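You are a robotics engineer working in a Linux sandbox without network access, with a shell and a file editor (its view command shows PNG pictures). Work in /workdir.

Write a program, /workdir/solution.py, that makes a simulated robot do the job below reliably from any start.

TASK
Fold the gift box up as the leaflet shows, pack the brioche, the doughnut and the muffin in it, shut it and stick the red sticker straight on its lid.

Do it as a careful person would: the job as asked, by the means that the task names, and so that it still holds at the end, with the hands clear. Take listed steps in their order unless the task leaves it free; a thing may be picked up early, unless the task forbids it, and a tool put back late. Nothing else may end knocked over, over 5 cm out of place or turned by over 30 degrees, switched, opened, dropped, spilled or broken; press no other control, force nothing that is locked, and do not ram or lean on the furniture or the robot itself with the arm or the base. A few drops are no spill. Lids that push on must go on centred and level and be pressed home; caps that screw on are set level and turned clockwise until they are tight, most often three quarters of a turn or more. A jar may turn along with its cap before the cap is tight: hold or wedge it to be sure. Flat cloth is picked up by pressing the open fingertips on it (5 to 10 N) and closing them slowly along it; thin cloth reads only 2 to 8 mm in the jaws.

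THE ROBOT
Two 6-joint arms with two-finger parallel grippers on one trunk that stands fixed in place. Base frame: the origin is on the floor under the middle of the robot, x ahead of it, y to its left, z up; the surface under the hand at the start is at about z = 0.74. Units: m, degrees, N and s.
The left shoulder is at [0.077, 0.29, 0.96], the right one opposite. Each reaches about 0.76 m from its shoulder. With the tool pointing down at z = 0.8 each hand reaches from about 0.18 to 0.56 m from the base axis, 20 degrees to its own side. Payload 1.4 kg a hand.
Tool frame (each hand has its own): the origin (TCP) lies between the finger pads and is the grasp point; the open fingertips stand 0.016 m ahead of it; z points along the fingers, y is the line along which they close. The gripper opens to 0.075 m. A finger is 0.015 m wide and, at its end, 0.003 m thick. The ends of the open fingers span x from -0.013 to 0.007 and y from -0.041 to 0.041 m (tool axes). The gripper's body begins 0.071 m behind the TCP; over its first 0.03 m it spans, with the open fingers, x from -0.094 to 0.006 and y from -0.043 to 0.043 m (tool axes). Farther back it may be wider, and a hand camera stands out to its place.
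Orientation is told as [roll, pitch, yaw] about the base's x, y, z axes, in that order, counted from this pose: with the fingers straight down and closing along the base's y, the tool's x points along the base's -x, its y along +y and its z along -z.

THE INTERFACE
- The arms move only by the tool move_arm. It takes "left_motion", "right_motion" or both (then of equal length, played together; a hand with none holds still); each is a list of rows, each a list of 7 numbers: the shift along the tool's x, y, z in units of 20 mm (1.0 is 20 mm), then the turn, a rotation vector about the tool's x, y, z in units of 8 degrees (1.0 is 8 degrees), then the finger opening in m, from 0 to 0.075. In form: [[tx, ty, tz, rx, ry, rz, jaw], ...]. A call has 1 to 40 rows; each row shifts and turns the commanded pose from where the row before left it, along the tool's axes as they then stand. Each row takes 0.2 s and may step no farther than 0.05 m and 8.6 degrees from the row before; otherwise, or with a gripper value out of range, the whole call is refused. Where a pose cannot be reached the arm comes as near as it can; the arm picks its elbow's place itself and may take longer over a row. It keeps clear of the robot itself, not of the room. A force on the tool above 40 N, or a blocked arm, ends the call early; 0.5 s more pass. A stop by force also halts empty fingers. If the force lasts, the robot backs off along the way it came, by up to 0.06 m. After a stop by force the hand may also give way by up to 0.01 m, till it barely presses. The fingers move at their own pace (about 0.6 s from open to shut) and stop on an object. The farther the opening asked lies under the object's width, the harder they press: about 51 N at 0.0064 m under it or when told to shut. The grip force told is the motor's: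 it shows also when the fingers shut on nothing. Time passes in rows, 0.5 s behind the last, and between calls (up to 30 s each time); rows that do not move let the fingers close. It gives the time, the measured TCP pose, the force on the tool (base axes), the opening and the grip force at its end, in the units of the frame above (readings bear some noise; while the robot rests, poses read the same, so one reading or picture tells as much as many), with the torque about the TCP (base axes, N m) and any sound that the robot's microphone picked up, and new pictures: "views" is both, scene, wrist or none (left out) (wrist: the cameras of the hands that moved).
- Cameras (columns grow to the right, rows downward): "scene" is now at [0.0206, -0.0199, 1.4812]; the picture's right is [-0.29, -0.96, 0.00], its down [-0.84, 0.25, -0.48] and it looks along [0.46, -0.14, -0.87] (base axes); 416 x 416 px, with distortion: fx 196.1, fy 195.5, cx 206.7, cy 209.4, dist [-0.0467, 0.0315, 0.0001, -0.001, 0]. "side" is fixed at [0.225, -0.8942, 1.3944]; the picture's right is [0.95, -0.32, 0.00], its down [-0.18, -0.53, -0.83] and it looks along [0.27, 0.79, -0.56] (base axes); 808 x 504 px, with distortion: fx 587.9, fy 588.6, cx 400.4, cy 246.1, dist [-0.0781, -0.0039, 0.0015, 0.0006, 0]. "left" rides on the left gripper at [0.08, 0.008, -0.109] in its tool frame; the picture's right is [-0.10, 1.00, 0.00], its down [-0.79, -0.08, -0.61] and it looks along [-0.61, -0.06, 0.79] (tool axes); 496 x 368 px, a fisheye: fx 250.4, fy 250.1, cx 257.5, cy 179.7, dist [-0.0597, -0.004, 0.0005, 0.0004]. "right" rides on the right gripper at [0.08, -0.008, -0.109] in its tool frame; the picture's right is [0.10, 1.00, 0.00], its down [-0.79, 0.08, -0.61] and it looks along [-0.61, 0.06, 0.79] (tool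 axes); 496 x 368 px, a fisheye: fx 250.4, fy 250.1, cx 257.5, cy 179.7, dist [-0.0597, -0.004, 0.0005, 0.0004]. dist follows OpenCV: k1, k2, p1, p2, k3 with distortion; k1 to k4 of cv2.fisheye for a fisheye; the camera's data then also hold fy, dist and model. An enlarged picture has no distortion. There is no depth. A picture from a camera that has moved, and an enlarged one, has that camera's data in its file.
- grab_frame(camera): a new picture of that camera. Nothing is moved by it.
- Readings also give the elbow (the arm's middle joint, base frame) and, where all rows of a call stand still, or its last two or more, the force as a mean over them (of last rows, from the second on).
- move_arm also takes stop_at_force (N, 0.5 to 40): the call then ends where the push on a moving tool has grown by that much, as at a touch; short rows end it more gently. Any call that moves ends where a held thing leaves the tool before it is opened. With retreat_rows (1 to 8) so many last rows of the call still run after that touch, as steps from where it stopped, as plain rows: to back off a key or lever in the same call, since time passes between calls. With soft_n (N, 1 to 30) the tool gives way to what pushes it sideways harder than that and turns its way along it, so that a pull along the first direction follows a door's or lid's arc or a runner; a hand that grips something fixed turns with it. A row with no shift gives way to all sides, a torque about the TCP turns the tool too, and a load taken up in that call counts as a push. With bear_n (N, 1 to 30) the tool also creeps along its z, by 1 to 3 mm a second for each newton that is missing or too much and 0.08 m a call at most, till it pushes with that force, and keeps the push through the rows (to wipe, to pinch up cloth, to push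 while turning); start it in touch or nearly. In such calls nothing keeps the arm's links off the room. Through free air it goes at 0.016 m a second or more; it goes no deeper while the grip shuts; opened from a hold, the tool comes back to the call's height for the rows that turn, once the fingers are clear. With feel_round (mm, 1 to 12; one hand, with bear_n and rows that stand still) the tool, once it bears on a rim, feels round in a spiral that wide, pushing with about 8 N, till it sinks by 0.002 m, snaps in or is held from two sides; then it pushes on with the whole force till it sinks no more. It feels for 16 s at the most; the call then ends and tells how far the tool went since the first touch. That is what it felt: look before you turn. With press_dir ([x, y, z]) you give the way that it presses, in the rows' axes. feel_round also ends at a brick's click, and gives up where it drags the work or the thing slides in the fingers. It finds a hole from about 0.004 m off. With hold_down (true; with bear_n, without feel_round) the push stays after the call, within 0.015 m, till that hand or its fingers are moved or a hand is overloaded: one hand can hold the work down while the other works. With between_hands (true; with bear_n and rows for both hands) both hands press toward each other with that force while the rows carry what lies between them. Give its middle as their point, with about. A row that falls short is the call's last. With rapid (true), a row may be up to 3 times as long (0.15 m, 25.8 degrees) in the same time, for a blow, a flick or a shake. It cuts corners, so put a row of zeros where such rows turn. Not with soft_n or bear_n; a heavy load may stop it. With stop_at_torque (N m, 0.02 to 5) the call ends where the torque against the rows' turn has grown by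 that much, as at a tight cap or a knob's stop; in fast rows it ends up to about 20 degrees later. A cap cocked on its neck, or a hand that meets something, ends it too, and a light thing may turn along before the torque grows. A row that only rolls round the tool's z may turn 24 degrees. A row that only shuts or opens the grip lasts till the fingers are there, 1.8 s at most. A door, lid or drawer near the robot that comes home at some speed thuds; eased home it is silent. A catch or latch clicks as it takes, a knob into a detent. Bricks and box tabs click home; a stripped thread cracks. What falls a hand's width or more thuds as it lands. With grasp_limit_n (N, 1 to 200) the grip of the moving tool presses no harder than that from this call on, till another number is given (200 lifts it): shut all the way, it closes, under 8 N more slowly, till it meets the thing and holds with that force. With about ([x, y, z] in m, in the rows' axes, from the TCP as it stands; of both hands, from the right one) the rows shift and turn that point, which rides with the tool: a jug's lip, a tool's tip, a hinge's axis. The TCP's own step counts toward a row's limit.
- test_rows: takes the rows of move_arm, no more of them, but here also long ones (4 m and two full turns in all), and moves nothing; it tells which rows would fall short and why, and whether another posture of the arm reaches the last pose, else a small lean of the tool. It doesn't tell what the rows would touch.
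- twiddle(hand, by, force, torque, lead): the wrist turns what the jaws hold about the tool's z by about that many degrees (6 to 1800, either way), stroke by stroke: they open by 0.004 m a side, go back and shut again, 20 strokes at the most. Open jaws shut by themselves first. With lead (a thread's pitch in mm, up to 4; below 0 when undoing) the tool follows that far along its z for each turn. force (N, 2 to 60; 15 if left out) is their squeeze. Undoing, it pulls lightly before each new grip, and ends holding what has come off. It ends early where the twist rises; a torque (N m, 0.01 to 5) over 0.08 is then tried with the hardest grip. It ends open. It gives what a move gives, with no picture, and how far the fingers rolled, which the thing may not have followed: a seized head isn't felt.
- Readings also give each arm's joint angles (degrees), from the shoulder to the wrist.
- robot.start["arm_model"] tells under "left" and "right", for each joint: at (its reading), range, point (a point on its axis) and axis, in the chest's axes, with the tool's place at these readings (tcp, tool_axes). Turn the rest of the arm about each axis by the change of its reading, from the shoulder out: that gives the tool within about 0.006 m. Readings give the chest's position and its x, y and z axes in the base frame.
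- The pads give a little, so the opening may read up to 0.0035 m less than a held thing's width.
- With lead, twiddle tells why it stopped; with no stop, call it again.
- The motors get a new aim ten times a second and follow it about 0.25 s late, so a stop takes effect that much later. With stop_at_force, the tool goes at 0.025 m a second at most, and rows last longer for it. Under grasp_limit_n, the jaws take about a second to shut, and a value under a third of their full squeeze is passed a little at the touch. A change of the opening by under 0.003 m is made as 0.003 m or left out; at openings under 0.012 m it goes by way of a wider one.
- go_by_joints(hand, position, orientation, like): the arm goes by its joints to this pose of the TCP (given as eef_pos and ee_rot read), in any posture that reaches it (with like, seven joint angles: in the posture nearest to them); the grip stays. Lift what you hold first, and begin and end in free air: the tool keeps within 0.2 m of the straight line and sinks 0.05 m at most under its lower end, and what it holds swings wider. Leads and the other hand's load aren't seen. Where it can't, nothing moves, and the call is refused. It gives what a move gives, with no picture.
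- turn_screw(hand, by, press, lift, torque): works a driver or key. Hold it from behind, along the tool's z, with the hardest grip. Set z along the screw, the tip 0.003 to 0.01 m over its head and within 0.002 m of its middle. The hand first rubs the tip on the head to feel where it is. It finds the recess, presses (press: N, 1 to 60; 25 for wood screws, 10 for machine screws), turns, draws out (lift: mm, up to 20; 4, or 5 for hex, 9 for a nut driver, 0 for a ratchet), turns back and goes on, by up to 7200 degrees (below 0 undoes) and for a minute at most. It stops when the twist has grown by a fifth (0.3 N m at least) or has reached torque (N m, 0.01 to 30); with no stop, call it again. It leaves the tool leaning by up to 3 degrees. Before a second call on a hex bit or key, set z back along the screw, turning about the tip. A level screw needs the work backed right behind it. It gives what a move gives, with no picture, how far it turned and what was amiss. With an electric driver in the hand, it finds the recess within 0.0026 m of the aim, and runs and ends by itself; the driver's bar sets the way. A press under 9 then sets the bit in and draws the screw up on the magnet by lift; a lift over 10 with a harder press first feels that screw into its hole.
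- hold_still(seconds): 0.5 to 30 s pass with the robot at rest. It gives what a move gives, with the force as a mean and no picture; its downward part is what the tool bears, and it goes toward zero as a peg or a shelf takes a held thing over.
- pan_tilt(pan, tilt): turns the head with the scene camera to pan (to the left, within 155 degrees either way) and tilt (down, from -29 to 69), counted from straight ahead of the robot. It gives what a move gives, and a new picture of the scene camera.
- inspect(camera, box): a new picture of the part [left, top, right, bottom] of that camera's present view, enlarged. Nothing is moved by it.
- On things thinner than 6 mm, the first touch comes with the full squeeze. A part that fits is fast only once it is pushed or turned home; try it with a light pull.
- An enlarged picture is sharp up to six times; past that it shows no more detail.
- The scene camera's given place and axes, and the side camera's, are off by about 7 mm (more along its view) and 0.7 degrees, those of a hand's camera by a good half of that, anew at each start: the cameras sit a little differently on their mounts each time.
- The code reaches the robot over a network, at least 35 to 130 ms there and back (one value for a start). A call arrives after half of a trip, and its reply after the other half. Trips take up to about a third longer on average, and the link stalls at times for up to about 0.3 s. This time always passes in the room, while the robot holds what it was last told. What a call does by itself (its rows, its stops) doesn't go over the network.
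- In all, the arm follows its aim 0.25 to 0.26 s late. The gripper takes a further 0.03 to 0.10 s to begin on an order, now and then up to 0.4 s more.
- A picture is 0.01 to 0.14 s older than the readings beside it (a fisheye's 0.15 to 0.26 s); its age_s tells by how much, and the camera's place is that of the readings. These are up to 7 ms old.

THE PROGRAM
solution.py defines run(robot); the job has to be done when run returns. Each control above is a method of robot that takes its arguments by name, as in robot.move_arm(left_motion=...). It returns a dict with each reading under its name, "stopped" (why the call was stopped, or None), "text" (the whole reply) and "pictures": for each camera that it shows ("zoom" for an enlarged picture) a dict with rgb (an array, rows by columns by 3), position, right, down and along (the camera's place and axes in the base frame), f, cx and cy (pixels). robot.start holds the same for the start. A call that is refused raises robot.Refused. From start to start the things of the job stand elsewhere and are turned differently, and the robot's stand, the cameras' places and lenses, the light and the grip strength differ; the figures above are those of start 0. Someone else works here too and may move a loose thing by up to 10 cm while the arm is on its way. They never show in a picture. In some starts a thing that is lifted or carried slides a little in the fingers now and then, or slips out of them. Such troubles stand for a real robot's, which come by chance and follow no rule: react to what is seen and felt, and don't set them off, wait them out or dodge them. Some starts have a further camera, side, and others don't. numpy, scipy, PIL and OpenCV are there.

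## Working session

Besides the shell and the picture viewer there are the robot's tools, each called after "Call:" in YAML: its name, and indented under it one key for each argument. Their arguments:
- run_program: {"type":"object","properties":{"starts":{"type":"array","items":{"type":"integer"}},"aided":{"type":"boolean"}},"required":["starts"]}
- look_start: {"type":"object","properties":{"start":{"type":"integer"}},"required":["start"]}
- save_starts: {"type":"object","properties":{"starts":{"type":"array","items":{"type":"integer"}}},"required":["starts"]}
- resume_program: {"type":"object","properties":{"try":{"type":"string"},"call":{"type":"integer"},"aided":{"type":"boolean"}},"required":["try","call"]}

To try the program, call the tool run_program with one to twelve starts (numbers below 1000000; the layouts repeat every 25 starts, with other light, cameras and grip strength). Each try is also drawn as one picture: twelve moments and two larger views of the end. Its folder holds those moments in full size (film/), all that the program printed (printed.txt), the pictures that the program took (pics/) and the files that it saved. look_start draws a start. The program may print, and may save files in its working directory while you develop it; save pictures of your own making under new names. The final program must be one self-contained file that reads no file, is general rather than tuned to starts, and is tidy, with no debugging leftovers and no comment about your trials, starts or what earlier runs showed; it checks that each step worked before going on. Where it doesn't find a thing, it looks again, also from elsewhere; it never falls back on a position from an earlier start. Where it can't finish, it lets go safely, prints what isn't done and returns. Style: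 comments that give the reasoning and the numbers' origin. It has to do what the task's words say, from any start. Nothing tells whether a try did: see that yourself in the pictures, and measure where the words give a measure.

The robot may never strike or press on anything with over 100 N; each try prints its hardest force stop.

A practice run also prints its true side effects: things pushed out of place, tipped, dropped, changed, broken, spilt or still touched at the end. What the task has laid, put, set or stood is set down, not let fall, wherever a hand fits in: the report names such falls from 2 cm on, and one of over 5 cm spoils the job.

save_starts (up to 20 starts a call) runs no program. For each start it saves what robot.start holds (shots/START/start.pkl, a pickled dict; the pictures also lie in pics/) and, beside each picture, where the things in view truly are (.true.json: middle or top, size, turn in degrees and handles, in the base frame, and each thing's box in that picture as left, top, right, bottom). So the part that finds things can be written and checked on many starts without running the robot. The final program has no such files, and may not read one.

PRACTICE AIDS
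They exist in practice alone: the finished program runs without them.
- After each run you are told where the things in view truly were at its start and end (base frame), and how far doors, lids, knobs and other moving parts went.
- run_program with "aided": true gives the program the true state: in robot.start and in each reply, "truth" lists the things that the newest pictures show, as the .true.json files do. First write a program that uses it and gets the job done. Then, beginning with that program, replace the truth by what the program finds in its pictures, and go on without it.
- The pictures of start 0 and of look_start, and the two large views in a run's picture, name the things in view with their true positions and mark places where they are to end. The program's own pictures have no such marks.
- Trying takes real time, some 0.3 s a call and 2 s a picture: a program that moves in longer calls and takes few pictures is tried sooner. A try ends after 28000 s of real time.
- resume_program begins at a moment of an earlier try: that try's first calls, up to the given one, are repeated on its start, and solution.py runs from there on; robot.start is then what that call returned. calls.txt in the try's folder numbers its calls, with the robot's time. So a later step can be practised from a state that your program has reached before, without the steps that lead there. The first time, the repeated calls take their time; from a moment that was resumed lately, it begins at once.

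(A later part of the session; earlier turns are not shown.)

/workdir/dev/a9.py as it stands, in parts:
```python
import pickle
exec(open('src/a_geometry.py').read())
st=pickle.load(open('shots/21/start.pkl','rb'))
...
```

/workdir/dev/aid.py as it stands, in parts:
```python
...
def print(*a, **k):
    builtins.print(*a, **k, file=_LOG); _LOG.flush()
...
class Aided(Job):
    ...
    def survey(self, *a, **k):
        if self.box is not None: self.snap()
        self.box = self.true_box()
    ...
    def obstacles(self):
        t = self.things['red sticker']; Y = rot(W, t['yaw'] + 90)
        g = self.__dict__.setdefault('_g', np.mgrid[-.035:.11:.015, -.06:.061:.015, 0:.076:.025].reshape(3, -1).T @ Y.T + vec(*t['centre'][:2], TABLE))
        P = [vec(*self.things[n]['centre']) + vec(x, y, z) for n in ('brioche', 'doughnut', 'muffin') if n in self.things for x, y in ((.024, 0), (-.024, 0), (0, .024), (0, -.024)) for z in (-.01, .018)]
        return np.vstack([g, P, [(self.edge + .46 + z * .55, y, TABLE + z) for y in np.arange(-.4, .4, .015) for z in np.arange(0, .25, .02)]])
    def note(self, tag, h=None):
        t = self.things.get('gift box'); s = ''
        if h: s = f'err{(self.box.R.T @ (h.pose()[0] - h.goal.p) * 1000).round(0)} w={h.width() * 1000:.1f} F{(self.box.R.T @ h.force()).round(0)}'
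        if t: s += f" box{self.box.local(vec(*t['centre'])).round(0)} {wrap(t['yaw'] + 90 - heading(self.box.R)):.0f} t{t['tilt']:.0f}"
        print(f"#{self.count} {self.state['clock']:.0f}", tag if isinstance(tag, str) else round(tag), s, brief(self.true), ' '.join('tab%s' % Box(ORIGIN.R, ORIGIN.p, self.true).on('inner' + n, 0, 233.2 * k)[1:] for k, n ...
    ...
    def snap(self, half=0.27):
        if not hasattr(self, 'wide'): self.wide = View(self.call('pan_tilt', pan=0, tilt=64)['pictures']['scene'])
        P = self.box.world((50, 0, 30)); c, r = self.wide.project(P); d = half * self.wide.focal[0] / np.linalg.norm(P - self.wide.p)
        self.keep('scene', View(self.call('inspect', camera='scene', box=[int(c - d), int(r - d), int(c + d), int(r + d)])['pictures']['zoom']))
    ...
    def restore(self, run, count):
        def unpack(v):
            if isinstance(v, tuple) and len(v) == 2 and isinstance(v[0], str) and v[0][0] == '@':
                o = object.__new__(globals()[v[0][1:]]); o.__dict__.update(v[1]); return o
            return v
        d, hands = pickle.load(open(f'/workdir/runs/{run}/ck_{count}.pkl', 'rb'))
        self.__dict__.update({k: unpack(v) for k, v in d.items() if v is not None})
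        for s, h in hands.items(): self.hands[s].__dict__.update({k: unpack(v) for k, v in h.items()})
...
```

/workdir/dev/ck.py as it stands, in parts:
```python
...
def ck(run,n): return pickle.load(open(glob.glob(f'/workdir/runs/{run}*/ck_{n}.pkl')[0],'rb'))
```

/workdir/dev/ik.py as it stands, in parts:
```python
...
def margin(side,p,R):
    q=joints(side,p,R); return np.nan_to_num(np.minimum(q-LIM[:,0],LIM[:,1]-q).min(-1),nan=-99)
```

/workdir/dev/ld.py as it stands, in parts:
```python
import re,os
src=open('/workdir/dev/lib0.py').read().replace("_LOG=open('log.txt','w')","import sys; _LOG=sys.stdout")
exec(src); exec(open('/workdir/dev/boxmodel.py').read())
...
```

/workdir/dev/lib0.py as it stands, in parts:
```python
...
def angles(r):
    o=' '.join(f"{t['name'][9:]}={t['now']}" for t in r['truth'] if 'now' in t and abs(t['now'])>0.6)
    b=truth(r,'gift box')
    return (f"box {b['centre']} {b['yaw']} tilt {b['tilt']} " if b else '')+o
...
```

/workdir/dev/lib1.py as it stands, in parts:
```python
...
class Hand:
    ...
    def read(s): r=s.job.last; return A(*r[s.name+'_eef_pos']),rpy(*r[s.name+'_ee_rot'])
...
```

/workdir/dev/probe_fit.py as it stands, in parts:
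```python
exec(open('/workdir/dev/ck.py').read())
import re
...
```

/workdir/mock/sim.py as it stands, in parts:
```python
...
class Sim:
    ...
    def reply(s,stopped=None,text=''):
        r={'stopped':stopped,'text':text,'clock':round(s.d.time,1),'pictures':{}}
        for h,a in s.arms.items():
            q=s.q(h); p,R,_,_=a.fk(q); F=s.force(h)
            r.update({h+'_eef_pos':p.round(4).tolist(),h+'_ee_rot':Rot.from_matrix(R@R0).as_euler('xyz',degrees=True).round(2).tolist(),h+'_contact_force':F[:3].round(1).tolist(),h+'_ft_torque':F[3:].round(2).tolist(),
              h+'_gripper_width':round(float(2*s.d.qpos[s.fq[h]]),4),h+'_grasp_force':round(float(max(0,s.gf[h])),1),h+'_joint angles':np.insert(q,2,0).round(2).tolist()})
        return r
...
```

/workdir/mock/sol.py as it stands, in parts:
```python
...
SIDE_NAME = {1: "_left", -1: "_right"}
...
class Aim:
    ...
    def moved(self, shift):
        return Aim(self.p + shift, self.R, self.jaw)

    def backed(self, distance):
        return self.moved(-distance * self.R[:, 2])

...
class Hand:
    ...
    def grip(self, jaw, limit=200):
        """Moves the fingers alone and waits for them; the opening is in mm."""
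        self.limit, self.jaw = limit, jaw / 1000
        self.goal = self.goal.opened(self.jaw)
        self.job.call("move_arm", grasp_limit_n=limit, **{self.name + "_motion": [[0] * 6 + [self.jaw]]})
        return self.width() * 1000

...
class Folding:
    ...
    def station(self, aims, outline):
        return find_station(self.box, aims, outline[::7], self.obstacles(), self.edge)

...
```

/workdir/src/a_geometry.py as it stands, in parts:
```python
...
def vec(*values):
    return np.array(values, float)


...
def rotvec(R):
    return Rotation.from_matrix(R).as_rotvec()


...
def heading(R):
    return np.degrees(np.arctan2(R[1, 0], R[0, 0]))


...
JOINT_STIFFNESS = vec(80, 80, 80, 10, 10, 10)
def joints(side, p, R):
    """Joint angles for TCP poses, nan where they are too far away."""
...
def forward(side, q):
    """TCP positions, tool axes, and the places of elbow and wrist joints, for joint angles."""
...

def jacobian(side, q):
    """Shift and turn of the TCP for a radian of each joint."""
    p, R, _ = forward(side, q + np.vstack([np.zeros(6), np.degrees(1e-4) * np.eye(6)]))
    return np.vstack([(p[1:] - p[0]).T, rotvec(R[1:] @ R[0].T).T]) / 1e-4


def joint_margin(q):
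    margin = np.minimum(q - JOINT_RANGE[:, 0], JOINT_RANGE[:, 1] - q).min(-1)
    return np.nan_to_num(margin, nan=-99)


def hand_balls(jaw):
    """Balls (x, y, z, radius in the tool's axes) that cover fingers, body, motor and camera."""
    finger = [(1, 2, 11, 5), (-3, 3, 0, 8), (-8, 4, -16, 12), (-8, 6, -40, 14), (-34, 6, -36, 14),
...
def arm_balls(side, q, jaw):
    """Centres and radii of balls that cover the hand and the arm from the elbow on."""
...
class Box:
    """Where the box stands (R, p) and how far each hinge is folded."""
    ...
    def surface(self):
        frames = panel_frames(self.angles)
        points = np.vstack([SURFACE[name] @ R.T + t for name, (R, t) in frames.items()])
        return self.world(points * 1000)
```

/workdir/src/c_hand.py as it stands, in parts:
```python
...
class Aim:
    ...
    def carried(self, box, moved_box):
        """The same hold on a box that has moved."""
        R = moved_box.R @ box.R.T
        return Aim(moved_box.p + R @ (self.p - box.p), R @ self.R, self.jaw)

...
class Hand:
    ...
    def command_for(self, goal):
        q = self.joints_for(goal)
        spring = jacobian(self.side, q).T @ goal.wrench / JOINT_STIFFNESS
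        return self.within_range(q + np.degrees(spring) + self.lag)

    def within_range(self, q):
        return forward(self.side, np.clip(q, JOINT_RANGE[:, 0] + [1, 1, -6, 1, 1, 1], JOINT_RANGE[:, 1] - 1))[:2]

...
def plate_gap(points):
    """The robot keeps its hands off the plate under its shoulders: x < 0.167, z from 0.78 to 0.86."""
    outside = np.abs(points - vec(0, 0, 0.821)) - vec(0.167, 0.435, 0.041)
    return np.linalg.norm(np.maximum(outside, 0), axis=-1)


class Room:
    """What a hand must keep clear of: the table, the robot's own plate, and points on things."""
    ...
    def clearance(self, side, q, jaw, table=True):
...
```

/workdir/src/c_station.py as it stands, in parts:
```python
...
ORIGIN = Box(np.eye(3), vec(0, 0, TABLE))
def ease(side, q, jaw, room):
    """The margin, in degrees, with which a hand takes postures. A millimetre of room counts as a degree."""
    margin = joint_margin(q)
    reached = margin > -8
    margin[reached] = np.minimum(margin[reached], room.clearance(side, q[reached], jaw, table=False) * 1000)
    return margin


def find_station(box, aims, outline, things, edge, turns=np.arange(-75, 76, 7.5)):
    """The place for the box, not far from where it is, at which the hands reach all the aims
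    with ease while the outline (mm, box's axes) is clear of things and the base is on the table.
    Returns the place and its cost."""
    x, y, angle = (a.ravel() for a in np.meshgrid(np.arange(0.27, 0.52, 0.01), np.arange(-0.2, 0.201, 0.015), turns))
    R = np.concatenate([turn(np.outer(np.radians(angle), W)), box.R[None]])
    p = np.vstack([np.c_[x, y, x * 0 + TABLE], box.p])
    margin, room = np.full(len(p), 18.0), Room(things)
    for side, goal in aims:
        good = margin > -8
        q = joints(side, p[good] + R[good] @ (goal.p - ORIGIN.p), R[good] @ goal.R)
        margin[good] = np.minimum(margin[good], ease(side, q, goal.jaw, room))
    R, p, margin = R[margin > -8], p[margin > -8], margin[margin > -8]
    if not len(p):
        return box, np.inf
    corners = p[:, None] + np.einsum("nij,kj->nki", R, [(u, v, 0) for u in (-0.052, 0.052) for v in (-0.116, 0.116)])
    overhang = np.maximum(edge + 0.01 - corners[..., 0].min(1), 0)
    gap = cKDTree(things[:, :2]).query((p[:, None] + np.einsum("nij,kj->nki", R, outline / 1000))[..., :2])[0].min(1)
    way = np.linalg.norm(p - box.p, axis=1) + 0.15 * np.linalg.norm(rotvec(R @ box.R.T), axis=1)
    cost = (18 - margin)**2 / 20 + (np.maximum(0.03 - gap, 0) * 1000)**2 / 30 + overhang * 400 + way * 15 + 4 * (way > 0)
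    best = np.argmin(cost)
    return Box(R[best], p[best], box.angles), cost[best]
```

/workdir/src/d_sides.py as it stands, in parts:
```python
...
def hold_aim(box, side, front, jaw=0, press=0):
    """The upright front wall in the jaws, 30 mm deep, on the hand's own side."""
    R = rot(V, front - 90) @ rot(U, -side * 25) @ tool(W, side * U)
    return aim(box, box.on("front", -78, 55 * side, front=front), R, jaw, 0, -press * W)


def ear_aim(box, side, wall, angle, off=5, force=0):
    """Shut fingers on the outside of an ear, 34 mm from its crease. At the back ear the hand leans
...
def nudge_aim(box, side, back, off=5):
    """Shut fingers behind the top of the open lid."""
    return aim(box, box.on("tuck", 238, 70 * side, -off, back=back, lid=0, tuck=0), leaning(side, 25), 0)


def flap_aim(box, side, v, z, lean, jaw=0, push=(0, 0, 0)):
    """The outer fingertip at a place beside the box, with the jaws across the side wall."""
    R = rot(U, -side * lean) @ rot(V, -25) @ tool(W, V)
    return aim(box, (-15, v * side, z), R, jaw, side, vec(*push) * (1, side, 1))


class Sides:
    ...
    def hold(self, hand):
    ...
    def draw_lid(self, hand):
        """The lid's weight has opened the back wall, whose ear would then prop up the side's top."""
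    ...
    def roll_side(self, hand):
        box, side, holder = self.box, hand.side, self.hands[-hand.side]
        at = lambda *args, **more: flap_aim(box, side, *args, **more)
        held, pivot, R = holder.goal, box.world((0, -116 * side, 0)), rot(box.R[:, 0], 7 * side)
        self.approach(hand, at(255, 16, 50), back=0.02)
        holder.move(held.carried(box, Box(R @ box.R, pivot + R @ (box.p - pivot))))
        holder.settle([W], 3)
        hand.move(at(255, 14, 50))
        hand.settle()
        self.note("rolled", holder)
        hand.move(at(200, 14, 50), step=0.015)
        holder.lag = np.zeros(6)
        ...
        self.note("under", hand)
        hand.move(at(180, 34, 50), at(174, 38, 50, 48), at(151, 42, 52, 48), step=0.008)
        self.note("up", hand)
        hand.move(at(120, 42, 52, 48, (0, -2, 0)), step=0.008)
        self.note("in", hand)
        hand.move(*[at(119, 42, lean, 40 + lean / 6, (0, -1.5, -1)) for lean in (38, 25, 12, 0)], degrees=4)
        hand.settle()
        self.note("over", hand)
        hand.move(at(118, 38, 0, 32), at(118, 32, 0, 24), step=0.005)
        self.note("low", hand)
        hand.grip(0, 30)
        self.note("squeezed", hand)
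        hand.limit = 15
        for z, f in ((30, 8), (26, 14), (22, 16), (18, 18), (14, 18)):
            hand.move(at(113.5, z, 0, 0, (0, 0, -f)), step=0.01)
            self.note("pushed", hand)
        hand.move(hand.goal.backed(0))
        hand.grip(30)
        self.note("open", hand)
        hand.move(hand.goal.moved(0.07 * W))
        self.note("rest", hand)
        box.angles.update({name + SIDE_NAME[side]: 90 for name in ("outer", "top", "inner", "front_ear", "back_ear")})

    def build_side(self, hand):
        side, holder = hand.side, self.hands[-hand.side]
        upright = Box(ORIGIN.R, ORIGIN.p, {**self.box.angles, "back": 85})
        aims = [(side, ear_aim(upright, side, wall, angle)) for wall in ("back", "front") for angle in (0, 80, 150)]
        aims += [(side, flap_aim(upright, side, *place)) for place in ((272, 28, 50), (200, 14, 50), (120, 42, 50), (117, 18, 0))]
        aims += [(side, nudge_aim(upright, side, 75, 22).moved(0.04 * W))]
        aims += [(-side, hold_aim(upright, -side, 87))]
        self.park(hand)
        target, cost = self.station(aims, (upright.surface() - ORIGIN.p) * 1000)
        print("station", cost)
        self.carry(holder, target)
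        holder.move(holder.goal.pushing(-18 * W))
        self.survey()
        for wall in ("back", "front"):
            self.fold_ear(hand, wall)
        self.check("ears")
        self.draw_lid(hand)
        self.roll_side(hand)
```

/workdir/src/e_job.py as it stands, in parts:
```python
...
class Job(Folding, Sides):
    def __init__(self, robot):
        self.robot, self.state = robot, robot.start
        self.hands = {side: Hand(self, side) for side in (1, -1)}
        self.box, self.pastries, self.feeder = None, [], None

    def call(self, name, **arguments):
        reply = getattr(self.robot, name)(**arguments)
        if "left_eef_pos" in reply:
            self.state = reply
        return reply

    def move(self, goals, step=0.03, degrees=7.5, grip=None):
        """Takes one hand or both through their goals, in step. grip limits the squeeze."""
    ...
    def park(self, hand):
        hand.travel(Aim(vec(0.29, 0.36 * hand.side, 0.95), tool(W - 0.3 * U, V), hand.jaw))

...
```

```bash
cd /workdir; cat dev/aid.py dev/mk.sh dev/lg.sh dev/ck.py dev/e18.py dev/e19.py dev/e21.py; ls runs | tail -15; nproc; free -g
```

```text
# ================================================================ development aids
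import builtins, pickle, traceback
np.set_printoptions(precision=1, suppress=True, linewidth=200)
_LOG = open('log.txt', 'w')
def print(*a, **k):
    builtins.print(*a, **k, file=_LOG); _LOG.flush()
TRUE = {'front': 'front wall', 'back': 'back wall', 'lid': 'lid', 'tuck': 'tuck flap'}
for _s in ('left', 'right'):
    for _k, _n in dict(front_ear='front ear', back_ear='back ear', inner='inner wall', outer='outer wall', top='wall top', wing='lid wing').items():
        TRUE[f'{_k}_{_s}'] = f'{_s} {_n}'
def brief(angles, least=2.5):
    return ' '.join(f"{k.replace('_left','L').replace('_right','R').replace('front_ear','fe').replace('back_ear','be')}={v:.0f}" for k, v in angles.items() if abs(v) > least)
class Aided(Job):
    def __init__(self, robot):
        self.true, self.things, self.count, self.rec = {}, {}, 0, []
        super().__init__(robot); self.absorb(robot.start)
        if 'side' in robot.start.get('pictures', {}): self.side_camera = robot.start['pictures']['side']
    def absorb(self, reply):
        for t in reply.get('truth', []): self.things[t['name']] = t
        self.true = {k: self.things['gift box ' + n]['now'] for k, n in TRUE.items() if 'gift box ' + n in self.things}
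    def call(self, name, **k):
        r = super().call(name, **k); self.absorb(r); self.count += 1
        if r.get('stopped') or 'out of reach' in r['text'] or any(w in r['text'].lower() for w in ('sound', 'click', 'heard', 'thud')):
            print('   !!', [l[:150] for l in r['text'].split('\n') if not l.startswith(('left_', 'right_', 'chest', 'head', 'clock', 'left joints', 'right joints', 'stops so far', 'truth'))][:3])
        return r
    def true_box(self):
        t = self.things['gift box']
        return Box(rot(W, t['yaw'] + 90), vec(*t['centre'][:2], TABLE), self.true)
    def survey(self, *a, **k):
        if self.box is not None: self.snap()
        self.box = self.true_box()
    @property
    def edge(self): return self.__dict__.setdefault('_edge', self.things['brioche']['centre'][0] - .095)
    def obstacles(self):
        t = self.things['red sticker']; Y = rot(W, t['yaw'] + 90)
        g = self.__dict__.setdefault('_g', np.mgrid[-.035:.11:.015, -.06:.061:.015, 0:.076:.025].reshape(3, -1).T @ Y.T + vec(*t['centre'][:2], TABLE))
        P = [vec(*self.things[n]['centre']) + vec(x, y, z) for n in ('brioche', 'doughnut', 'muffin') if n in self.things for x, y in ((.024, 0), (-.024, 0), (0, .024), (0, -.024)) for z in (-.01, .018)]
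        return np.vstack([g, P, [(self.edge + .46 + z * .55, y, TABLE + z) for y in np.arange(-.4, .4, .015) for z in np.arange(0, .25, .02)]])
    def note(self, tag, h=None):
        t = self.things.get('gift box'); s = ''
        if h: s = f'err{(self.box.R.T @ (h.pose()[0] - h.goal.p) * 1000).round(0)} w={h.width() * 1000:.1f} F{(self.box.R.T @ h.force()).round(0)}'
        if t: s += f" box{self.box.local(vec(*t['centre'])).round(0)} {wrap(t['yaw'] + 90 - heading(self.box.R)):.0f} t{t['tilt']:.0f}"
        print(f"#{self.count} {self.state['clock']:.0f}", tag if isinstance(tag, str) else round(tag), s, brief(self.true), ' '.join('tab%s' % Box(ORIGIN.R, ORIGIN.p, self.true).on('inner' + n, 0, 233.2 * k)[1:] for k, n in SIDE_NAME.items() if self.true.get('inner' + n, 0) > 70)); self.check(None)
    def keep(self, kind, view, **k):
        self.rec.append(dict(kind=kind, count=self.count, data=view.data, p=view.p, R=view.R, balls=self.balls(), box=(self.box.R, self.box.p, dict(self.box.angles)), true=dict(self.true), tbox=self.things.get('gift box'), **k))
        pickle.dump(self.rec, open('rec.pkl', 'wb'))
    def debug_look(self, hand, view, box, twist, after, share):
        self.keep(hand.name, view, tcp=hand.pose()[0])
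        if share < .55 or np.abs(twist[:3]).max() > .006: print(f'   look {hand.name} share {share:.2f} d', -twist[:3] * 1000, -np.degrees(twist[3:]), 'sd', np.sqrt(np.diag(after)[:3]) * 1000, brief({k: box.angles[k] - self.true.get(k, 0) for k in HINGES}, 3))
    def snap(self, half=0.27):
        if not hasattr(self, 'wide'): self.wide = View(self.call('pan_tilt', pan=0, tilt=64)['pictures']['scene'])
        P = self.box.world((50, 0, 30)); c, r = self.wide.project(P); d = half * self.wide.focal[0] / np.linalg.norm(P - self.wide.p)
        self.keep('scene', View(self.call('inspect', camera='scene', box=[int(c - d), int(r - d), int(c + d), int(r + d)])['pictures']['zoom']))
    def side(self, half=0.25):
        v = View(self.side_camera); P = self.box.world((20, 0, 50)); c, r = v.project(P); d = half * v.focal[0] / np.linalg.norm(P - v.p)
        self.call('inspect', camera='side', box=[int(max(0, c - d)), int(max(0, r - .62 * d)), int(min(807, c + d)), int(min(503, r + .62 * d))])
    def check(self, tag=''):
        d = {k: v for k, v in self.__dict__.items() if k not in ('robot', 'hands', 'rec', 'box', 'wide')}
        d['state'] = {k: v for k, v in self.state.items() if k != 'pictures'}
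        pack = lambda v: ('@' + type(v).__name__, v.__dict__) if isinstance(v, (Aim, Box, View)) else v
        d['box'], d['wide'] = pack(self.box), pack(self.__dict__.get('wide'))
        hands = {s: {k: pack(v) for k, v in h.__dict__.items() if k != 'job'} for s, h in self.hands.items()}
        pickle.dump((d, hands), open(f'ck_{self.count}.pkl', 'wb')); tag is None or print('CHECKPOINT', self.count, tag)
    def restore(self, run, count):
        def unpack(v):
            if isinstance(v, tuple) and len(v) == 2 and isinstance(v[0], str) and v[0][0] == '@':
                o = object.__new__(globals()[v[0][1:]]); o.__dict__.update(v[1]); return o
            return v
        d, hands = pickle.load(open(f'/workdir/runs/{run}/ck_{count}.pkl', 'rb'))
        self.__dict__.update({k: unpack(v) for k, v in d.items() if v is not None})
        for s, h in hands.items(): self.hands[s].__dict__.update({k: unpack(v) for k, v in h.items()})
    def start_up(self):
        self.survey()
        for s, h in self.hands.items():
            self.park(self.hands[-s])
            h.travel(aim(self.box, (-10, 15 * s, 95), self.box.R.T @ tool(W - .2 * U, V), 75)); self.calibrate(h); self.look(h)
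def run(robot):
    j = Aided(robot)
    try: experiment(j, j.hands[1], j.hands[-1])
    except Exception: print(traceback.format_exc()[-450:]); j.note('X')
#!/bin/bash
cd /workdir; cat src/[a-z]_*.py dev/aid.py "$@" > solution.py; python3 -m py_compile solution.py
#!/bin/bash
cd /workdir; d=$(ls -d runs/* | tail -${1:-1} | head -1); echo $d; cut -c1-${2:-200} $d/log.txt
import sys,pickle,glob
sys.path.insert(0,'/workdir')
exec(''.join(open(f).read() for f in sorted(glob.glob('/workdir/src/[a-z]_*.py'))))
np.set_printoptions(precision=1,suppress=True,linewidth=200)
def ck(run,n): return pickle.load(open(glob.glob(f'/workdir/runs/{run}*/ck_{n}.pkl')[0],'rb'))
def experiment(j, L, R):
    j.start_up()
    h = j.raise_walls(); j.check('ladder')
    j.fold_back(h); j.side(); j.snap(); j.note('end'); j.check('back')
def experiment(j, L, R):
    j.restore('028_start18', 172); j.survey()
    up = Box(ORIGIN.R, ORIGIN.p, j.box.angles)
    t, cost = j.station([(1, tipping_aim(ORIGIN, 1, 0, k)) for k in (88, 136)], (up.surface() - ORIGIN.p) * 1000); print(cost); j.carry(L, t)
    j.set_front(L); j.snap(); j.check('front')
    j.build_side(R); j.side(); j.snap(); j.note('end')
def experiment(j, L, R):
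    j.restore('035_start18', 217); j.survey()
    j.draw_lid(R)
    R.move(R.goal.moved(vec(0, -.06, 0)))
    j.carry(L, Box(j.box.R, j.box.p + vec(.025, 0, 0))); L.move(L.goal.pushing(-18 * W)); j.survey()
    j.roll_side(R); j.side(); j.snap(); j.note('end')
025_start6
026_start18
027_start18
028_start18
029_start18
030_start18
031_start18
032_start21
033_start18
034_start18
035_start18
036_start18
037_start18
038_start18
039_start18
2
               total        used        free      shared  buff/cache   available
Mem:               3           0           3           0           0           3
Swap:              0           0           0
```

```bash
cd /workdir; dev/lg.sh 1 220; ls runs/039_start18 | head -50; ls runs/039_start18/film runs/039_start18/pics | head -60; tail -12 runs/039_start18/calls.txt | cut -c1-200
```

```text
runs/039_start18
#221 355 drawn err[-1. -0.  1.] w=0.0 F[ 1. -0.  0.] box[0. 0. 4.] 0 t3 front=90 back=92 lid=8 feR=87 beR=83 
#222 358 rest err[-3.  2. -5.] w=0.0 F[ 2. -1.  0.] box[0. 0. 1.] 0 t0 front=87 back=84 feR=87 beR=83 
carried to [374. -86. 740.] -2.0
#232 370 rolled err[ 1.  0. -1.] w=1.2 F[ 1. -0.  2.] box[ 1.  3. 12.] 0 t4 front=88 back=83 feR=87 beR=83 
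#234 373 under err[ 3. -3. -1.] w=0.0 F[ 0. -2.  0.] box[ 1. 15.  1.] 1 t0 front=89 back=83 feR=87 beR=83 innerR=6 outerR=9 topR=7 
#235 376 up err[-0.  1. -1.] w=47.8 F[ 0. -1.  0.] box[ 1. 15.  1.] 1 t0 front=89 back=81 feR=88 beR=87 innerR=5 outerR=77 topR=6 
#236 378 in err[-2.  4.  4.] w=47.8 F[-0. -2. -0.] box[ 1. 15.  1.] 1 t0 front=89 back=81 feR=90 beR=90 innerR=13 outerR=90 topR=22 
#240 384 over err[2. 6. 1.] w=39.0 F[1. 1. 0.] box[ 1. 15.  1.] 1 t0 front=89 back=83 feR=89 beR=89 innerR=52 outerR=88 topR=77 
#241 386 low err[2. 2. 3.] w=23.6 F[0. 1. 0.] box[ 1. 15.  1.] 1 t0 front=89 back=83 feR=89 beR=89 innerR=82 outerR=89 topR=84 tab[-98.1   2.3]
#242 387 squeezed err[2. 3. 2.] w=6.0 F[-0.  2.  2.] box[ 2. 13.  1.] 1 t0 front=88 back=83 feR=90 beR=90 innerR=108 outerR=90 topR=72 tab[-111.5    1.5]
#243 389 pushed err[ 1. 10.  3.] w=6.2 F[-1.  5. 12.] box[ 2. 13.  1.] 1 t0 front=88 back=83 feR=90 beR=90 innerR=108 outerR=90 topR=73 tab[-111.6    1.4]
#244 390 pushed err[-0. 10.  5.] w=6.4 F[-2.  4. 17.] box[ 2. 13.  1.] 1 t0 front=88 back=83 feR=89 beR=89 innerR=95 outerR=90 topR=86 tab[-111.6    0.4]
   !! ['heard: click, click']
#245 391 pushed err[-0.  9.  5.] w=6.8 F[-3.  4. 21.] box[ 2. 13.  1.] 1 t0 front=88 back=83 feR=89 beR=89 innerR=92 outerR=90 topR=88 tab[-111.6    0.2]
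#246 392 pushed err[-1.  9.  4.] w=6.8 F[-3.  5. 20.] box[ 2. 13.  1.] 1 t0 front=88 back=85 feR=89 beR=89 innerR=92 outerR=90 topR=88 tab[-111.5    0.2]
   !! ["right hand out of reach, approached as far as the arm can: row 1 (row 1: the arm would meet the robot's body; short by 0.004 m and 0.0 degrees)"]
ote('end')
    ~~~~~~~~~~~^^^
  File "solution.py", line 1016, in roll_side
    hand.move(at(113.5, z, 0, 0, (0, 0, -f)), step=0.01)
    ~~~~~~~~~^^^^^^^^^^^^^^^^^^^^^^^^^^^^^^^^^^^^^^^^^^^
  File "solution.py", line 557, in move
    self.job.move({self: goals}, **manner)
    ~~~~~~~~~~~~~^^^^^^^^^^^^^^^^^^^^^^^^^
  File "solution.py", line 1084, in move
    raise Trouble(f"an arm stopped: {why}")
<run_path>.Trouble: an arm stopped: out of reach

#247 393 X  box[ 2. 13.  1.] 1 t0 front=88 back=85 feR=89 beR=89 innerR=92 outerR=90 topR=88 tab[-111.5    0.2]
calls.txt
ck_221.pkl
ck_222.pkl
ck_232.pkl
ck_234.pkl
ck_235.pkl
ck_236.pkl
ck_240.pkl
ck_241.pkl
ck_242.pkl
ck_243.pkl
ck_244.pkl
ck_245.pkl
ck_246.pkl
ck_247.pkl
film
film.png
log.txt
pics
printed.txt
rec.pkl
solution.py
runs/039_start18/film:
00_347s.png
01_347s.png
02_367s.png
03_367s.png
04_367s.png
05_367s.png
06_387s.png
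07_387s.png
08_387s.png
09_387s.png
10_393s.png
11_393s.png

runs/039_start18/pics:
254_zoom.json
254_zoom.png
263_zoom.json
263_zoom.png
266_right.json
266_right.png
236 377.5 s move_arm
237 381.6 s move_arm
238 382.5 s move_arm
239 383.3 s move_arm
240 384.1 s move_arm
241 385.7 s move_arm
242 387.1 s move_arm
243 388.6 s move_arm
244 390.3 s move_arm
245 391.1 s move_arm
246 391.9 s move_arm
247 392.7 s move_arm
```

View /workdir/start0/pics/000_scene.png

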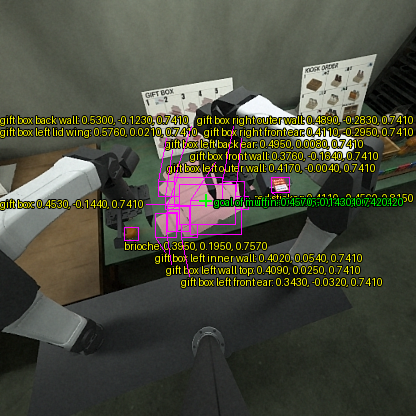

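```bash
cd /workdir; python3 - <<'E'
import re
p='src/d_sides.py'; s=open(p).read()
old=s[s.index("        hand.grip(0, 30)\n"):s.index("    def build_side")]
new='''        hand.grip(0, 30)
        self.note("squeezed", hand)
        hand.limit = 15
        for z, force in ((30, 8), (26, 14), (22, 16), (20, 19), (18, 22)):
            if self.clicks >= clicks + 2:
                break
            hand.move(at(113.5, z, 0, 0, (0, 0, -force)), step=0.01)
            self.note("pushed", hand)
        self.leave_side(hand)

    def leave_side(self, hand):
        box, side = self.box, hand.side
        hand.move(hand.goal.backed(0))
        hand.grip(30)
        self.note("open", hand)
        hand.move(hand.goal.moved(0.07 * W))
        self.note("rest", hand)
        box.angles.update({name + SIDE_NAME[side]: 90 for name in ("outer", "top", "inner", "front_ear", "back_ear")})

    def let_go(self, hand):
        hand.lag = np.zeros(6)
        hand.move(hand.goal.backed(0))
        hand.grip(40)
        hand.move(hand.goal.backed(0.045))

'''
s=s.replace(old,new)
s=s.replace("        held, pivot, R = holder.goal","        clicks = self.clicks\n        held, pivot, R = holder.goal")
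s=s.replace('''        self.draw_lid(hand)
        self.roll_side(hand)''','''        if box_open:
            self.draw_lid(hand)
        self.roll_side(hand)''').replace("def build_side(self, hand):","def build_side(self, hand, box_open=True):")
open(p,'w').write(s)
p='src/e_job.py'; s=open(p).read()
s=s.replace("self.box, self.pastries, self.feeder = None, [], None","self.box, self.pastries, self.feeder = None, [], None\n        self.clicks = 0")
s=s.replace('''            self.state = reply
''','''            self.state = reply
        self.clicks += "".join(re.findall(r"heard: (.*)", reply["text"])).count("click")
''')
open(p,'w').write(s)
E
cat > dev/e22.py <<'E'
def experiment(j, L, R):
    j.restore('039_start18', 245)
    j.leave_side(R); j.let_go(L); j.park(L); j.note('free'); j.survey(); j.side()
    j.hold(R)
    j.build_side(L, False); j.let_go(R); j.park(R); j.park(L); j.side(); j.snap(); j.note('end')
E
dev/mk.sh dev/e22.py
```

```text
(no output)
```

Call:
resume_program:
  try: "039_start18"
  call: 245
  aided: true

```text
start 18: the program ran to its end; ended at 479 s after 60 calls; force stops 0; side effects: gift box front is still touched; gift box left side is still touched; gift box left inner is still touched; picture: runs/040_start18/film.png
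truly, at the start (base frame, m): gift box middle [0.347, -0.084, 0.741], turned -59.0 degrees; brioche middle [0.295, 0.195, 0.757]; gift box inside top [0.35, -0.082, 0.742], turned -59.0 degrees; doughnut middle [0.386, 0.196, 0.758]; muffin middle [0.475, 0.192, 0.758]; red sticker middle [0.473, -0.453, 0.815], turned -110.0 degrees; gift box left back ear middle [0.343, 0.073, 0.741], turned to 0.0 degrees (shut 90.0, open 0.0); gift box left inner wall middle [0.241, 0.09, 0.741], turned to 0.0 degrees (shut 90.0, open 0.0); gift box left wall top middle [0.256, 0.065, 0.741], turned to 0.0 degrees (shut 90.0, open 0.0); cocoa bun packet middle [0.355, -0.74, 0.819], turned -90.0 degrees; gift box left outer wall middle [0.272, 0.039, 0.741], turned to 0.0 degrees (shut 90.0, open 0.0); gift box left lid wing middle [0.417, 0.108, 0.741], turned to 0.0 degrees (shut 90.0, open 0.0); label feeder middle [0.518, -0.469, 0.777], turned -110.0 degrees; sugared bun packet middle [0.445, -0.74, 0.819], turned -85.0 degrees; gift box left front ear middle [0.209, -0.009, 0.741], turned to -0.0 degrees (shut 90.0, open 0.0); gift box back wall middle [0.415, -0.043, 0.741], turned to -0.0 degrees (shut 90.0, open 0.0)
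truly, at the end (base frame, m): gift box middle [0.304, -0.116, 0.741], turned -105.0 degrees; brioche middle [0.295, 0.195, 0.757]; gift box inside top [0.308, -0.117, 0.742], turned -105.0 degrees; doughnut middle [0.383, 0.196, 0.758]; muffin middle [0.475, 0.192, 0.758]; red sticker middle [0.473, -0.453, 0.815], turned -110.0 degrees; gift box left front ear middle [0.305, 0.002, 0.768], turned to 89.4 degrees (shut 90.0, open 0.0); gift box left inner wall middle [0.332, -0.015, 0.77], turned to 75.5 degrees (shut 90.0, open 0.0); gift box left outer wall middle [0.335, -0.004, 0.769], turned to 89.1 degrees (shut 90.0, open 0.0); gift box left wall top middle [0.334, -0.006, 0.797], turned to 91.4 degrees (shut 90.0, open 0.0); gift box left back ear middle [0.364, -0.014, 0.768], turned to 89.4 degrees (shut 90.0, open 0.0); gift box front wall middle [0.253, -0.102, 0.769], turned to 87.2 degrees (shut 90.0, open 0.0); gift box right front ear middle [0.245, -0.217, 0.768], turned to 89.4 degrees (shut 90.0, open 0.0); gift box right inner wall middle [0.275, -0.223, 0.77], turned to 93.9 degrees (shut 90.0, open 0.0); gift box right wall top middle [0.274, -0.226, 0.797], turned to 85.3 degrees (shut 90.0, open 0.0); gift box right outer wall middle [0.274, -0.228, 0.769], turned to 89.5 degrees (shut 90.0, open 0.0)
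truly, parts that move: gift box left back ear turns from 90 (shut) to 0 (open) degrees: 0 at the start, 0 to 169.3 on the way, 89.4 at the end; gift box left inner wall turns from 90 (shut) to 0 (open) degrees: 0 at the start, -0.2 to 75.5 on the way, 75.5 at the end; gift box left wall top turns from 90 (shut) to 0 (open) degrees: 0 at the start, -0.1 to 103.8 on the way, 91.4 at the end; gift box left outer wall turns from 90 (shut) to 0 (open) degrees: 0 at the start, 0 to 90.5 on the way, 89.1 at the end; gift box left lid wing turns from 90 (shut) to 0 (open) degrees: 0 at the start, -0.3 to 1.3 on the way, -0.3 at the end; gift box left front ear turns from 90 (shut) to 0 (open) degrees: -0 at the start, -0.8 to 164.6 on the way, 89.4 at the end; gift box back wall turns from 90 (shut) to 0 (open) degrees: -0 at the start, -0 to 92.1 on the way, 87.9 at the end; gift box front wall turns from 90 (shut) to 0 (open) degrees: 87.1 at the start, 86.8 to 90.5 on the way, 87.2 at the end
```

```bash
cd /workdir; dev/lg.sh 1 200
```

```text
runs/040_start18
#247 393 open err[ 2. -1.  4.] w=30.4 F[ 0.  1. -0.] box[ 2. 13.  1.] 1 t0 front=88 back=87 feR=89 beR=89 innerR=92 outerR=90 topR=87 tab[-110.4    0.3]
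#248 394 rest err[-8. -7. -5.] w=30.4 F[-0. -0. -1.] box[ 1. 11.  2.] 1 t1 front=89 back=87 feR=89 beR=89 innerR=94 outerR=90 topR=85 tab[-110.4    0.5]
#252 402 free  box[-3.  4.  1.] 0 t0 front=89 back=87 feR=89 beR=89 innerR=94 outerR=90 topR=85 tab[-110.4    0.5]
#258 410 holding err[-1.  1. -1.] w=1.2 F[-1. -0.  0.] box[-1. -0.  3.] 0 t2 front=89 back=87 feR=89 beR=89 innerR=94 outerR=90 topR=85 tab[-110.3    0.5]
station 16.21667473591711
carried to [ 310. -110.  740.] -15.000000000000002
#272 431 back_ear_left err[ 0. -1.  0.] w=0.0 F[-1.  1. -0.] box[0. 0. 3.] 0 t2 front=89 back=88 beL=155 feR=89 beR=89 innerR=94 outerR=90 topR=85 tab[-110.3    0.5]
#274 433 rest err[ 1.  0. -0.] w=0.0 F[ 2. -0. -2.] box[0. 0. 3.] 0 t2 front=89 back=88 beL=88 feR=89 beR=89 innerR=94 outerR=90 topR=85 tab[-110.3    0.5]
#284 447 front_ear_left err[-0. -1. -1.] w=0.0 F[ 0.  0. -1.] box[0. 0. 3.] 0 t2 front=89 back=88 feL=155 beL=88 feR=89 beR=89 innerR=94 outerR=90 topR=85 tab[-110.3    0.5]
#286 450 rest err[-0.  0. -1.] w=0.0 F[ 0. -1.  1.] box[-1. -0.  3.] 0 t2 front=89 back=88 feL=88 beL=88 feR=89 beR=89 innerR=94 outerR=90 topR=85 tab[-110.3    0.5]
CHECKPOINT 286 ears
#293 459 rolled err[ 1.  1. -1.] w=1.2 F[ 0. -0. -1.] box[ 0. -1. 18.] 1 t8 front=89 back=88 feL=88 beL=88 feR=89 beR=89 innerR=94 outerR=90 topR=85 tab[-110.3    0.5]
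#295 462 under err[-0.  0.  1.] w=0.0 F[ 1.  1. -0.] box[-3. -8.  2.] 1 t2 front=89 back=88 feL=88 beL=88 innerL=7 outerL=13 topL=7 feR=89 beR=89 innerR=94 outerR=90 topR=85 tab[-110.3    0.5]
#296 465 up err[ 1. -0.  1.] w=48.4 F[ 1. -0.  1.] box[-3. -7.  3.] 1 t2 front=89 back=88 feL=89 beL=89 innerL=4 outerL=81 topL=5 feR=89 beR=89 innerR=94 outerR=90 topR=85 tab[-110.3    0.5]
#297 467 in err[-1. -3.  3.] w=48.4 F[-1.  2.  1.] box[-3. -7.  3.] 1 t2 front=89 back=88 feL=90 beL=90 innerL=12 outerL=90 topL=35 feR=89 beR=89 innerR=94 outerR=90 topR=85 tab[-110.3    0.5]
#301 474 over err[ 2. -4.  1.] w=39.6 F[ 1. -1.  2.] box[-3. -7.  2.] 1 t1 front=89 back=88 feL=90 beL=90 innerL=19 outerL=90 topL=104 feR=89 beR=89 innerR=94 outerR=90 topR=85 tab[-110.3    0.5]
#302 475 low err[1. 2. 2.] w=23.8 F[ 1. -1.  1.] box[-3. -7.  2.] 1 t1 front=89 back=88 feL=90 beL=90 innerL=58 outerL=90 topL=104 feR=89 beR=89 innerR=94 outerR=90 topR=85 tab[-110.3    0.5]
#303 477 squeezed err[0. 0. 1.] w=13.8 F[-2.  1.  5.] box[-3. -7.  2.] 1 t1 front=89 back=88 feL=90 beL=90 innerL=72 outerL=90 topL=93 feR=89 beR=89 innerR=94 outerR=90 topR=85 tab[96.3  1.7] tab[-110
#304 478 pushed err[ 0. -5.  1.] w=12.8 F[-2. -3. 11.] box[-3. -7.  1.] 1 t0 front=87 back=88 feL=89 beL=89 innerL=76 outerL=89 topL=91 feR=89 beR=89 innerR=94 outerR=90 topR=85 tab[98.2  1.7] tab[-11
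   !! ["left hand out of reach, approached as far as the arm can: row 1 (row 1: the arm would meet the robot's body; short by 0.005 m and 1.0 degrees)"]
 ~~~~~~~~~~~~~~^^^^^^
  File "solution.py", line 1019, in roll_side
    hand.move(at(113.5, z, 0, 0, (0, 0, -force)), step=0.01)
    ~~~~~~~~~^^^^^^^^^^^^^^^^^^^^^^^^^^^^^^^^^^^^^^^^^^^^^^^
  File "solution.py", line 557, in move
    self.job.move({self: goals}, **manner)
    ~~~~~~~~~~~~~^^^^^^^^^^^^^^^^^^^^^^^^^
  File "solution.py", line 1100, in move
    raise Trouble(f"an arm stopped: {why}")
<run_path>.Trouble: an arm stopped: out of reach

#305 479 X  box[-3. -7.  1.] 1 t0 front=87 back=88 feL=89 beL=89 innerL=76 outerL=89 topL=91 feR=89 beR=89 innerR=94 outerR=90 topR=85 tab[98.2  1.7] tab[-110.3    0.5]
```

```bash
cd /workdir; python3 - <<'E'
p='src/a_geometry.py'; s=open(p).read()
old=s[s.index("def jacobian"):s.index("def joint_margin")]
new='''def jacobian(side, q):
    """Shift and turn of the TCP for a radian of each joint."""
    p, R, _ = forward(side, q[..., None, :] + np.vstack([np.zeros(6), np.degrees(1e-5) * np.eye(6)]))
    spin = np.cross(R[..., :1, :, :], R[..., 1:, :, :], axis=-2).sum(-1) / 2
    return np.swapaxes(np.concatenate([p[..., 1:, :] - p[..., :1, :], spin], -1), -1, -2) / 1e-5


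def wind_up(side, q, wrench):
    """How many degrees the command has to lead the soft joints for the hand to exert a wrench."""
    return np.degrees(np.einsum("...ij,...i->...j", jacobian(side, q), wrench) / JOINT_STIFFNESS)


'''
s=s.replace(old,new); open(p,'w').write(s)
p='src/c_hand.py'; s=open(p).read()
s=s.replace('''        spring = jacobian(self.side, q).T @ goal.wrench / JOINT_STIFFNESS
        return self.within_range(q + np.degrees(spring) + self.lag)''','''        return self.within_range(q + wind_up(self.side, q, goal.wrench) + self.lag)''')
open(p,'w').write(s)
p='src/c_station.py'; s=open(p).read()
s=s.replace('''        margin[good] = np.minimum(margin[good], ease(side, q, goal.jaw, room))
''','''        margin[good] = np.minimum(margin[good], ease(side, q, goal.jaw, room))
        if goal.wrench.any():
            # The robot refuses a command that would meet its plate, even if the hand never gets there.
            wrench = np.hstack([R[good] @ goal.wrench[:3], R[good] @ goal.wrench[3:]])
            centres, radii = arm_balls(side, q + wind_up(side, q, wrench), goal.jaw)
            margin[good] = np.fmin(margin[good], (plate_gap(centres) - radii).min(-1) * 1000)
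''')
open(p,'w').write(s)
E
cat > /tmp/t.py <<'E'
exec(open('/workdir/dev/ck.py').read())
import time
q=vec(20,30,90,10,80,20)
p, R, _ = forward(1, q + np.vstack([np.zeros(6), np.degrees(1e-4) * np.eye(6)]))
print(np.abs(np.vstack([(p[1:] - p[0]).T, rotvec(R[1:] @ R[0].T).T]) / 1e-4-jacobian(1,q)).max())
exec(open('/workdir/dev/aid.py').read().replace("open('log.txt', 'w')","sys.stdout"))
d,h=ck('040',258); j=object.__new__(Aided); j.__dict__.update(d)
side=1
up=Box(ORIGIN.R,ORIGIN.p,{'front':88,'back':87,'outer_right':90,'top_right':90,'inner_right':90,'front_ear_right':90,'back_ear_right':90})
aims = [(side, ear_aim(up, side, wall, angle)) for wall in ("back", "front") for angle in (0, 80, 150)]
aims += [(side, flap_aim(up, side, *place)) for place in ((272, 28, 50), (200, 14, 50), (120, 42, 50), (117, 14, 0,0,(0,0,-20)))]
aims += [(side, nudge_aim(up, side, 75, 22).moved(0.04 * W))]
aims += [(-side, hold_aim(up, -side, 87,press=18))]
j.box=Box(np.eye(3),vec(.37,-.08,.74))
t0=time.time()
t,c=j.station(aims,(up.surface()-ORIGIN.p)*1000); print(t.p*1000,heading(t.R),c,time.time()-t0)
room=Room(j.obstacles())
for s,g in aims:
    G=g.carried(ORIGIN,t); q=joints(s,G.p,G.R); print(s,q.round(0),joint_margin(q).round(0),(room.clearance(s,q,G.jaw,False)*1000).round(0))
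E
python3 /tmp/t.py
```

```text
2.2487343098759327e-05
[360. -95. 740.] -7.499999999999999 26.353499233470433 0.8135886192321777
1 [ 15.  49.  98.  27.  52. 100.] 18.0 8.0
1 [ 25.  35. 125.  -6.  69. 108.] 10.0 25.0
1 [ 34.  37. 122.  -8.  82. 115.] 3.0 148.0
1 [ 28.  22. 140.  -1.  73. 111.] 7.0 25.0
1 [ 29.  31. 125.   8.  72. 112.] 6.0 34.0
1 [ 33.  38. 113.  23.  69. 117.] 1.0 140.0
1 [ -4.  33. 135. -14.  40.  12.] 38.0 6.0
1 [ 10.  37. 140. -34.  47.  29.] 35.0 4.0
1 [ 25.  32. 139. -37.  57.  43.] 36.0 43.0
1 [ 46.  34. 112.  14. 105.  36.] 63.0 34.0
1 [ 27.  60.  25.  86.  66. 111.] 1.0 217.0
-1 [ 29.  12. 143.   7.  72. -52.] 32.0 78.0
```

```bash
cd /workdir; python3 - <<'E'
p='src/d_sides.py'; s=open(p).read()
old=s[s.index("        hand.move(at(118, 38, 0, 32), at(118, 32, 0, 24), step=0.005)"):s.index("        hand.limit = 15\n")]
new='''        self.lock_side(hand, clicks)

    def lock_side(self, hand, clicks):
        box, side = self.box, hand.side
        at = lambda *args, **more: flap_aim(box, side, *args, **more)
        hand.move(at(118, 38, 0, 32), at(118, 30, 0, 26), at(118, 15, 0, 26), step=0.005)
        self.note("low", hand)
        hand.grip(0, 30)
        self.note("squeezed", hand)
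        hand.move(at(116.5, 15, 10, 0, (0, 0, 3)), step=0.01)
        self.note("leant", hand)
        hand.grip(16)
        hand.move(at(118, 32, 0, 16))
        self.note("up", hand)
        hand.grip(0, 15)
'''
s=s.replace(old,new).replace("        hand.limit = 15\n","")
s=s.replace("(117, 18, 0))]","(117, 14, 0, 0, (0, 0, -20)))]")
open(p,'w').write(s)
E
cat > dev/e22.py <<'E'
def experiment(j, L, R):
    j.restore('040_start18', 258)
    j.build_side(L, False); j.let_go(R); j.park(R); j.park(L); j.side(); j.snap(); j.note('end')
E
dev/mk.sh dev/e22.py
```

```text
(no output)
```

Call:
resume_program:
  try: "040_start18"
  call: 258
  aided: true

```text
start 18: the program ran to its end; ended at 495 s after 56 calls; force stops 1, the hardest at 40 N; side effects: none; picture: runs/041_start18/film.png
truly, at the start (base frame, m): gift box middle [0.347, -0.084, 0.741], turned -59.0 degrees; brioche middle [0.295, 0.195, 0.757]; gift box inside top [0.35, -0.082, 0.742], turned -59.0 degrees; doughnut middle [0.386, 0.196, 0.758]; muffin middle [0.475, 0.192, 0.758]; red sticker middle [0.473, -0.453, 0.815], turned -110.0 degrees; gift box left back ear middle [0.343, 0.073, 0.741], turned to 0.0 degrees (shut 90.0, open 0.0); gift box left inner wall middle [0.241, 0.09, 0.741], turned to 0.0 degrees (shut 90.0, open 0.0); gift box left wall top middle [0.256, 0.065, 0.741], turned to 0.0 degrees (shut 90.0, open 0.0); cocoa bun packet middle [0.355, -0.74, 0.819], turned -90.0 degrees; gift box left outer wall middle [0.272, 0.039, 0.741], turned to 0.0 degrees (shut 90.0, open 0.0); gift box left lid wing middle [0.417, 0.108, 0.741], turned to 0.0 degrees (shut 90.0, open 0.0); label feeder middle [0.518, -0.469, 0.777], turned -110.0 degrees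; sugared bun packet middle [0.445, -0.74, 0.819], turned -85.0 degrees; gift box left front ear middle [0.209, -0.009, 0.741], turned to -0.0 degrees (shut 90.0, open 0.0); gift box back wall middle [0.415, -0.043, 0.741], turned to -0.0 degrees (shut 90.0, open 0.0)
truly, at the end (base frame, m): gift box middle [0.389, -0.088, 0.741], turned -95.0 degrees; brioche middle [0.295, 0.195, 0.757]; gift box inside top [0.393, -0.088, 0.742], turned -95.0 degrees; doughnut middle [0.398, 0.168, 0.762]; muffin middle [0.475, 0.192, 0.758]; red sticker middle [0.473, -0.453, 0.815], turned -110.0 degrees; gift box right lid wing middle [0.43, -0.22, 0.849], turned to 1.2 degrees (shut 90.0, open 0.0); gift box right wall top middle [0.379, -0.201, 0.797], turned to 85.3 degrees (shut 90.0, open 0.0); gift box right outer wall middle [0.379, -0.204, 0.769], turned to 89.5 degrees (shut 90.0, open 0.0); gift box right inner wall middle [0.379, -0.198, 0.77], turned to 93.9 degrees (shut 90.0, open 0.0); gift box tuck flap middle [0.442, -0.092, 0.924], turned to 1.1 degrees (shut 90.0, open 0.0); label feeder middle [0.518, -0.469, 0.777], turned -110.0 degrees; gift box lid middle [0.442, -0.092, 0.848], turned to 0.0 degrees (shut 90.0, open 0.0); gift box front wall middle [0.336, -0.083, 0.769], turned to 89.0 degrees (shut 90.0, open 0.0); gift box back wall middle [0.441, -0.092, 0.769], turned to 89.4 degrees (shut 90.0, open 0.0); gift box left lid wing middle [0.452, 0.035, 0.849], turned to 1.2 degrees (shut 90.0, open 0.0)
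truly, parts that move: gift box left back ear turns from 90 (shut) to 0 (open) degrees: 0 at the start, 0 to 165.8 on the way, 89.5 at the end; gift box left inner wall turns from 90 (shut) to 0 (open) degrees: 0 at the start, 0 to 110.6 on the way, 91.7 at the end; gift box left wall top turns from 90 (shut) to 0 (open) degrees: 0 at the start, 0 to 103 on the way, 88.8 at the end; gift box left outer wall turns from 90 (shut) to 0 (open) degrees: 0 at the start, 0 to 90.4 on the way, 89.6 at the end; gift box left lid wing turns from 90 (shut) to 0 (open) degrees: 0 at the start, 0 to 1.3 on the way, 1.2 at the end; gift box left front ear turns from 90 (shut) to 0 (open) degrees: -0 at the start, -0.8 to 161.3 on the way, 89.5 at the end; gift box back wall turns from 90 (shut) to 0 (open) degrees: -0 at the start, -0 to 89.4 on the way, 89.4 at the end; gift box right front ear turns from 90 (shut) to 0 (open) degrees: 89.4 at the start, 89.4 to 89.4 on the way, 89.4 at the end
```

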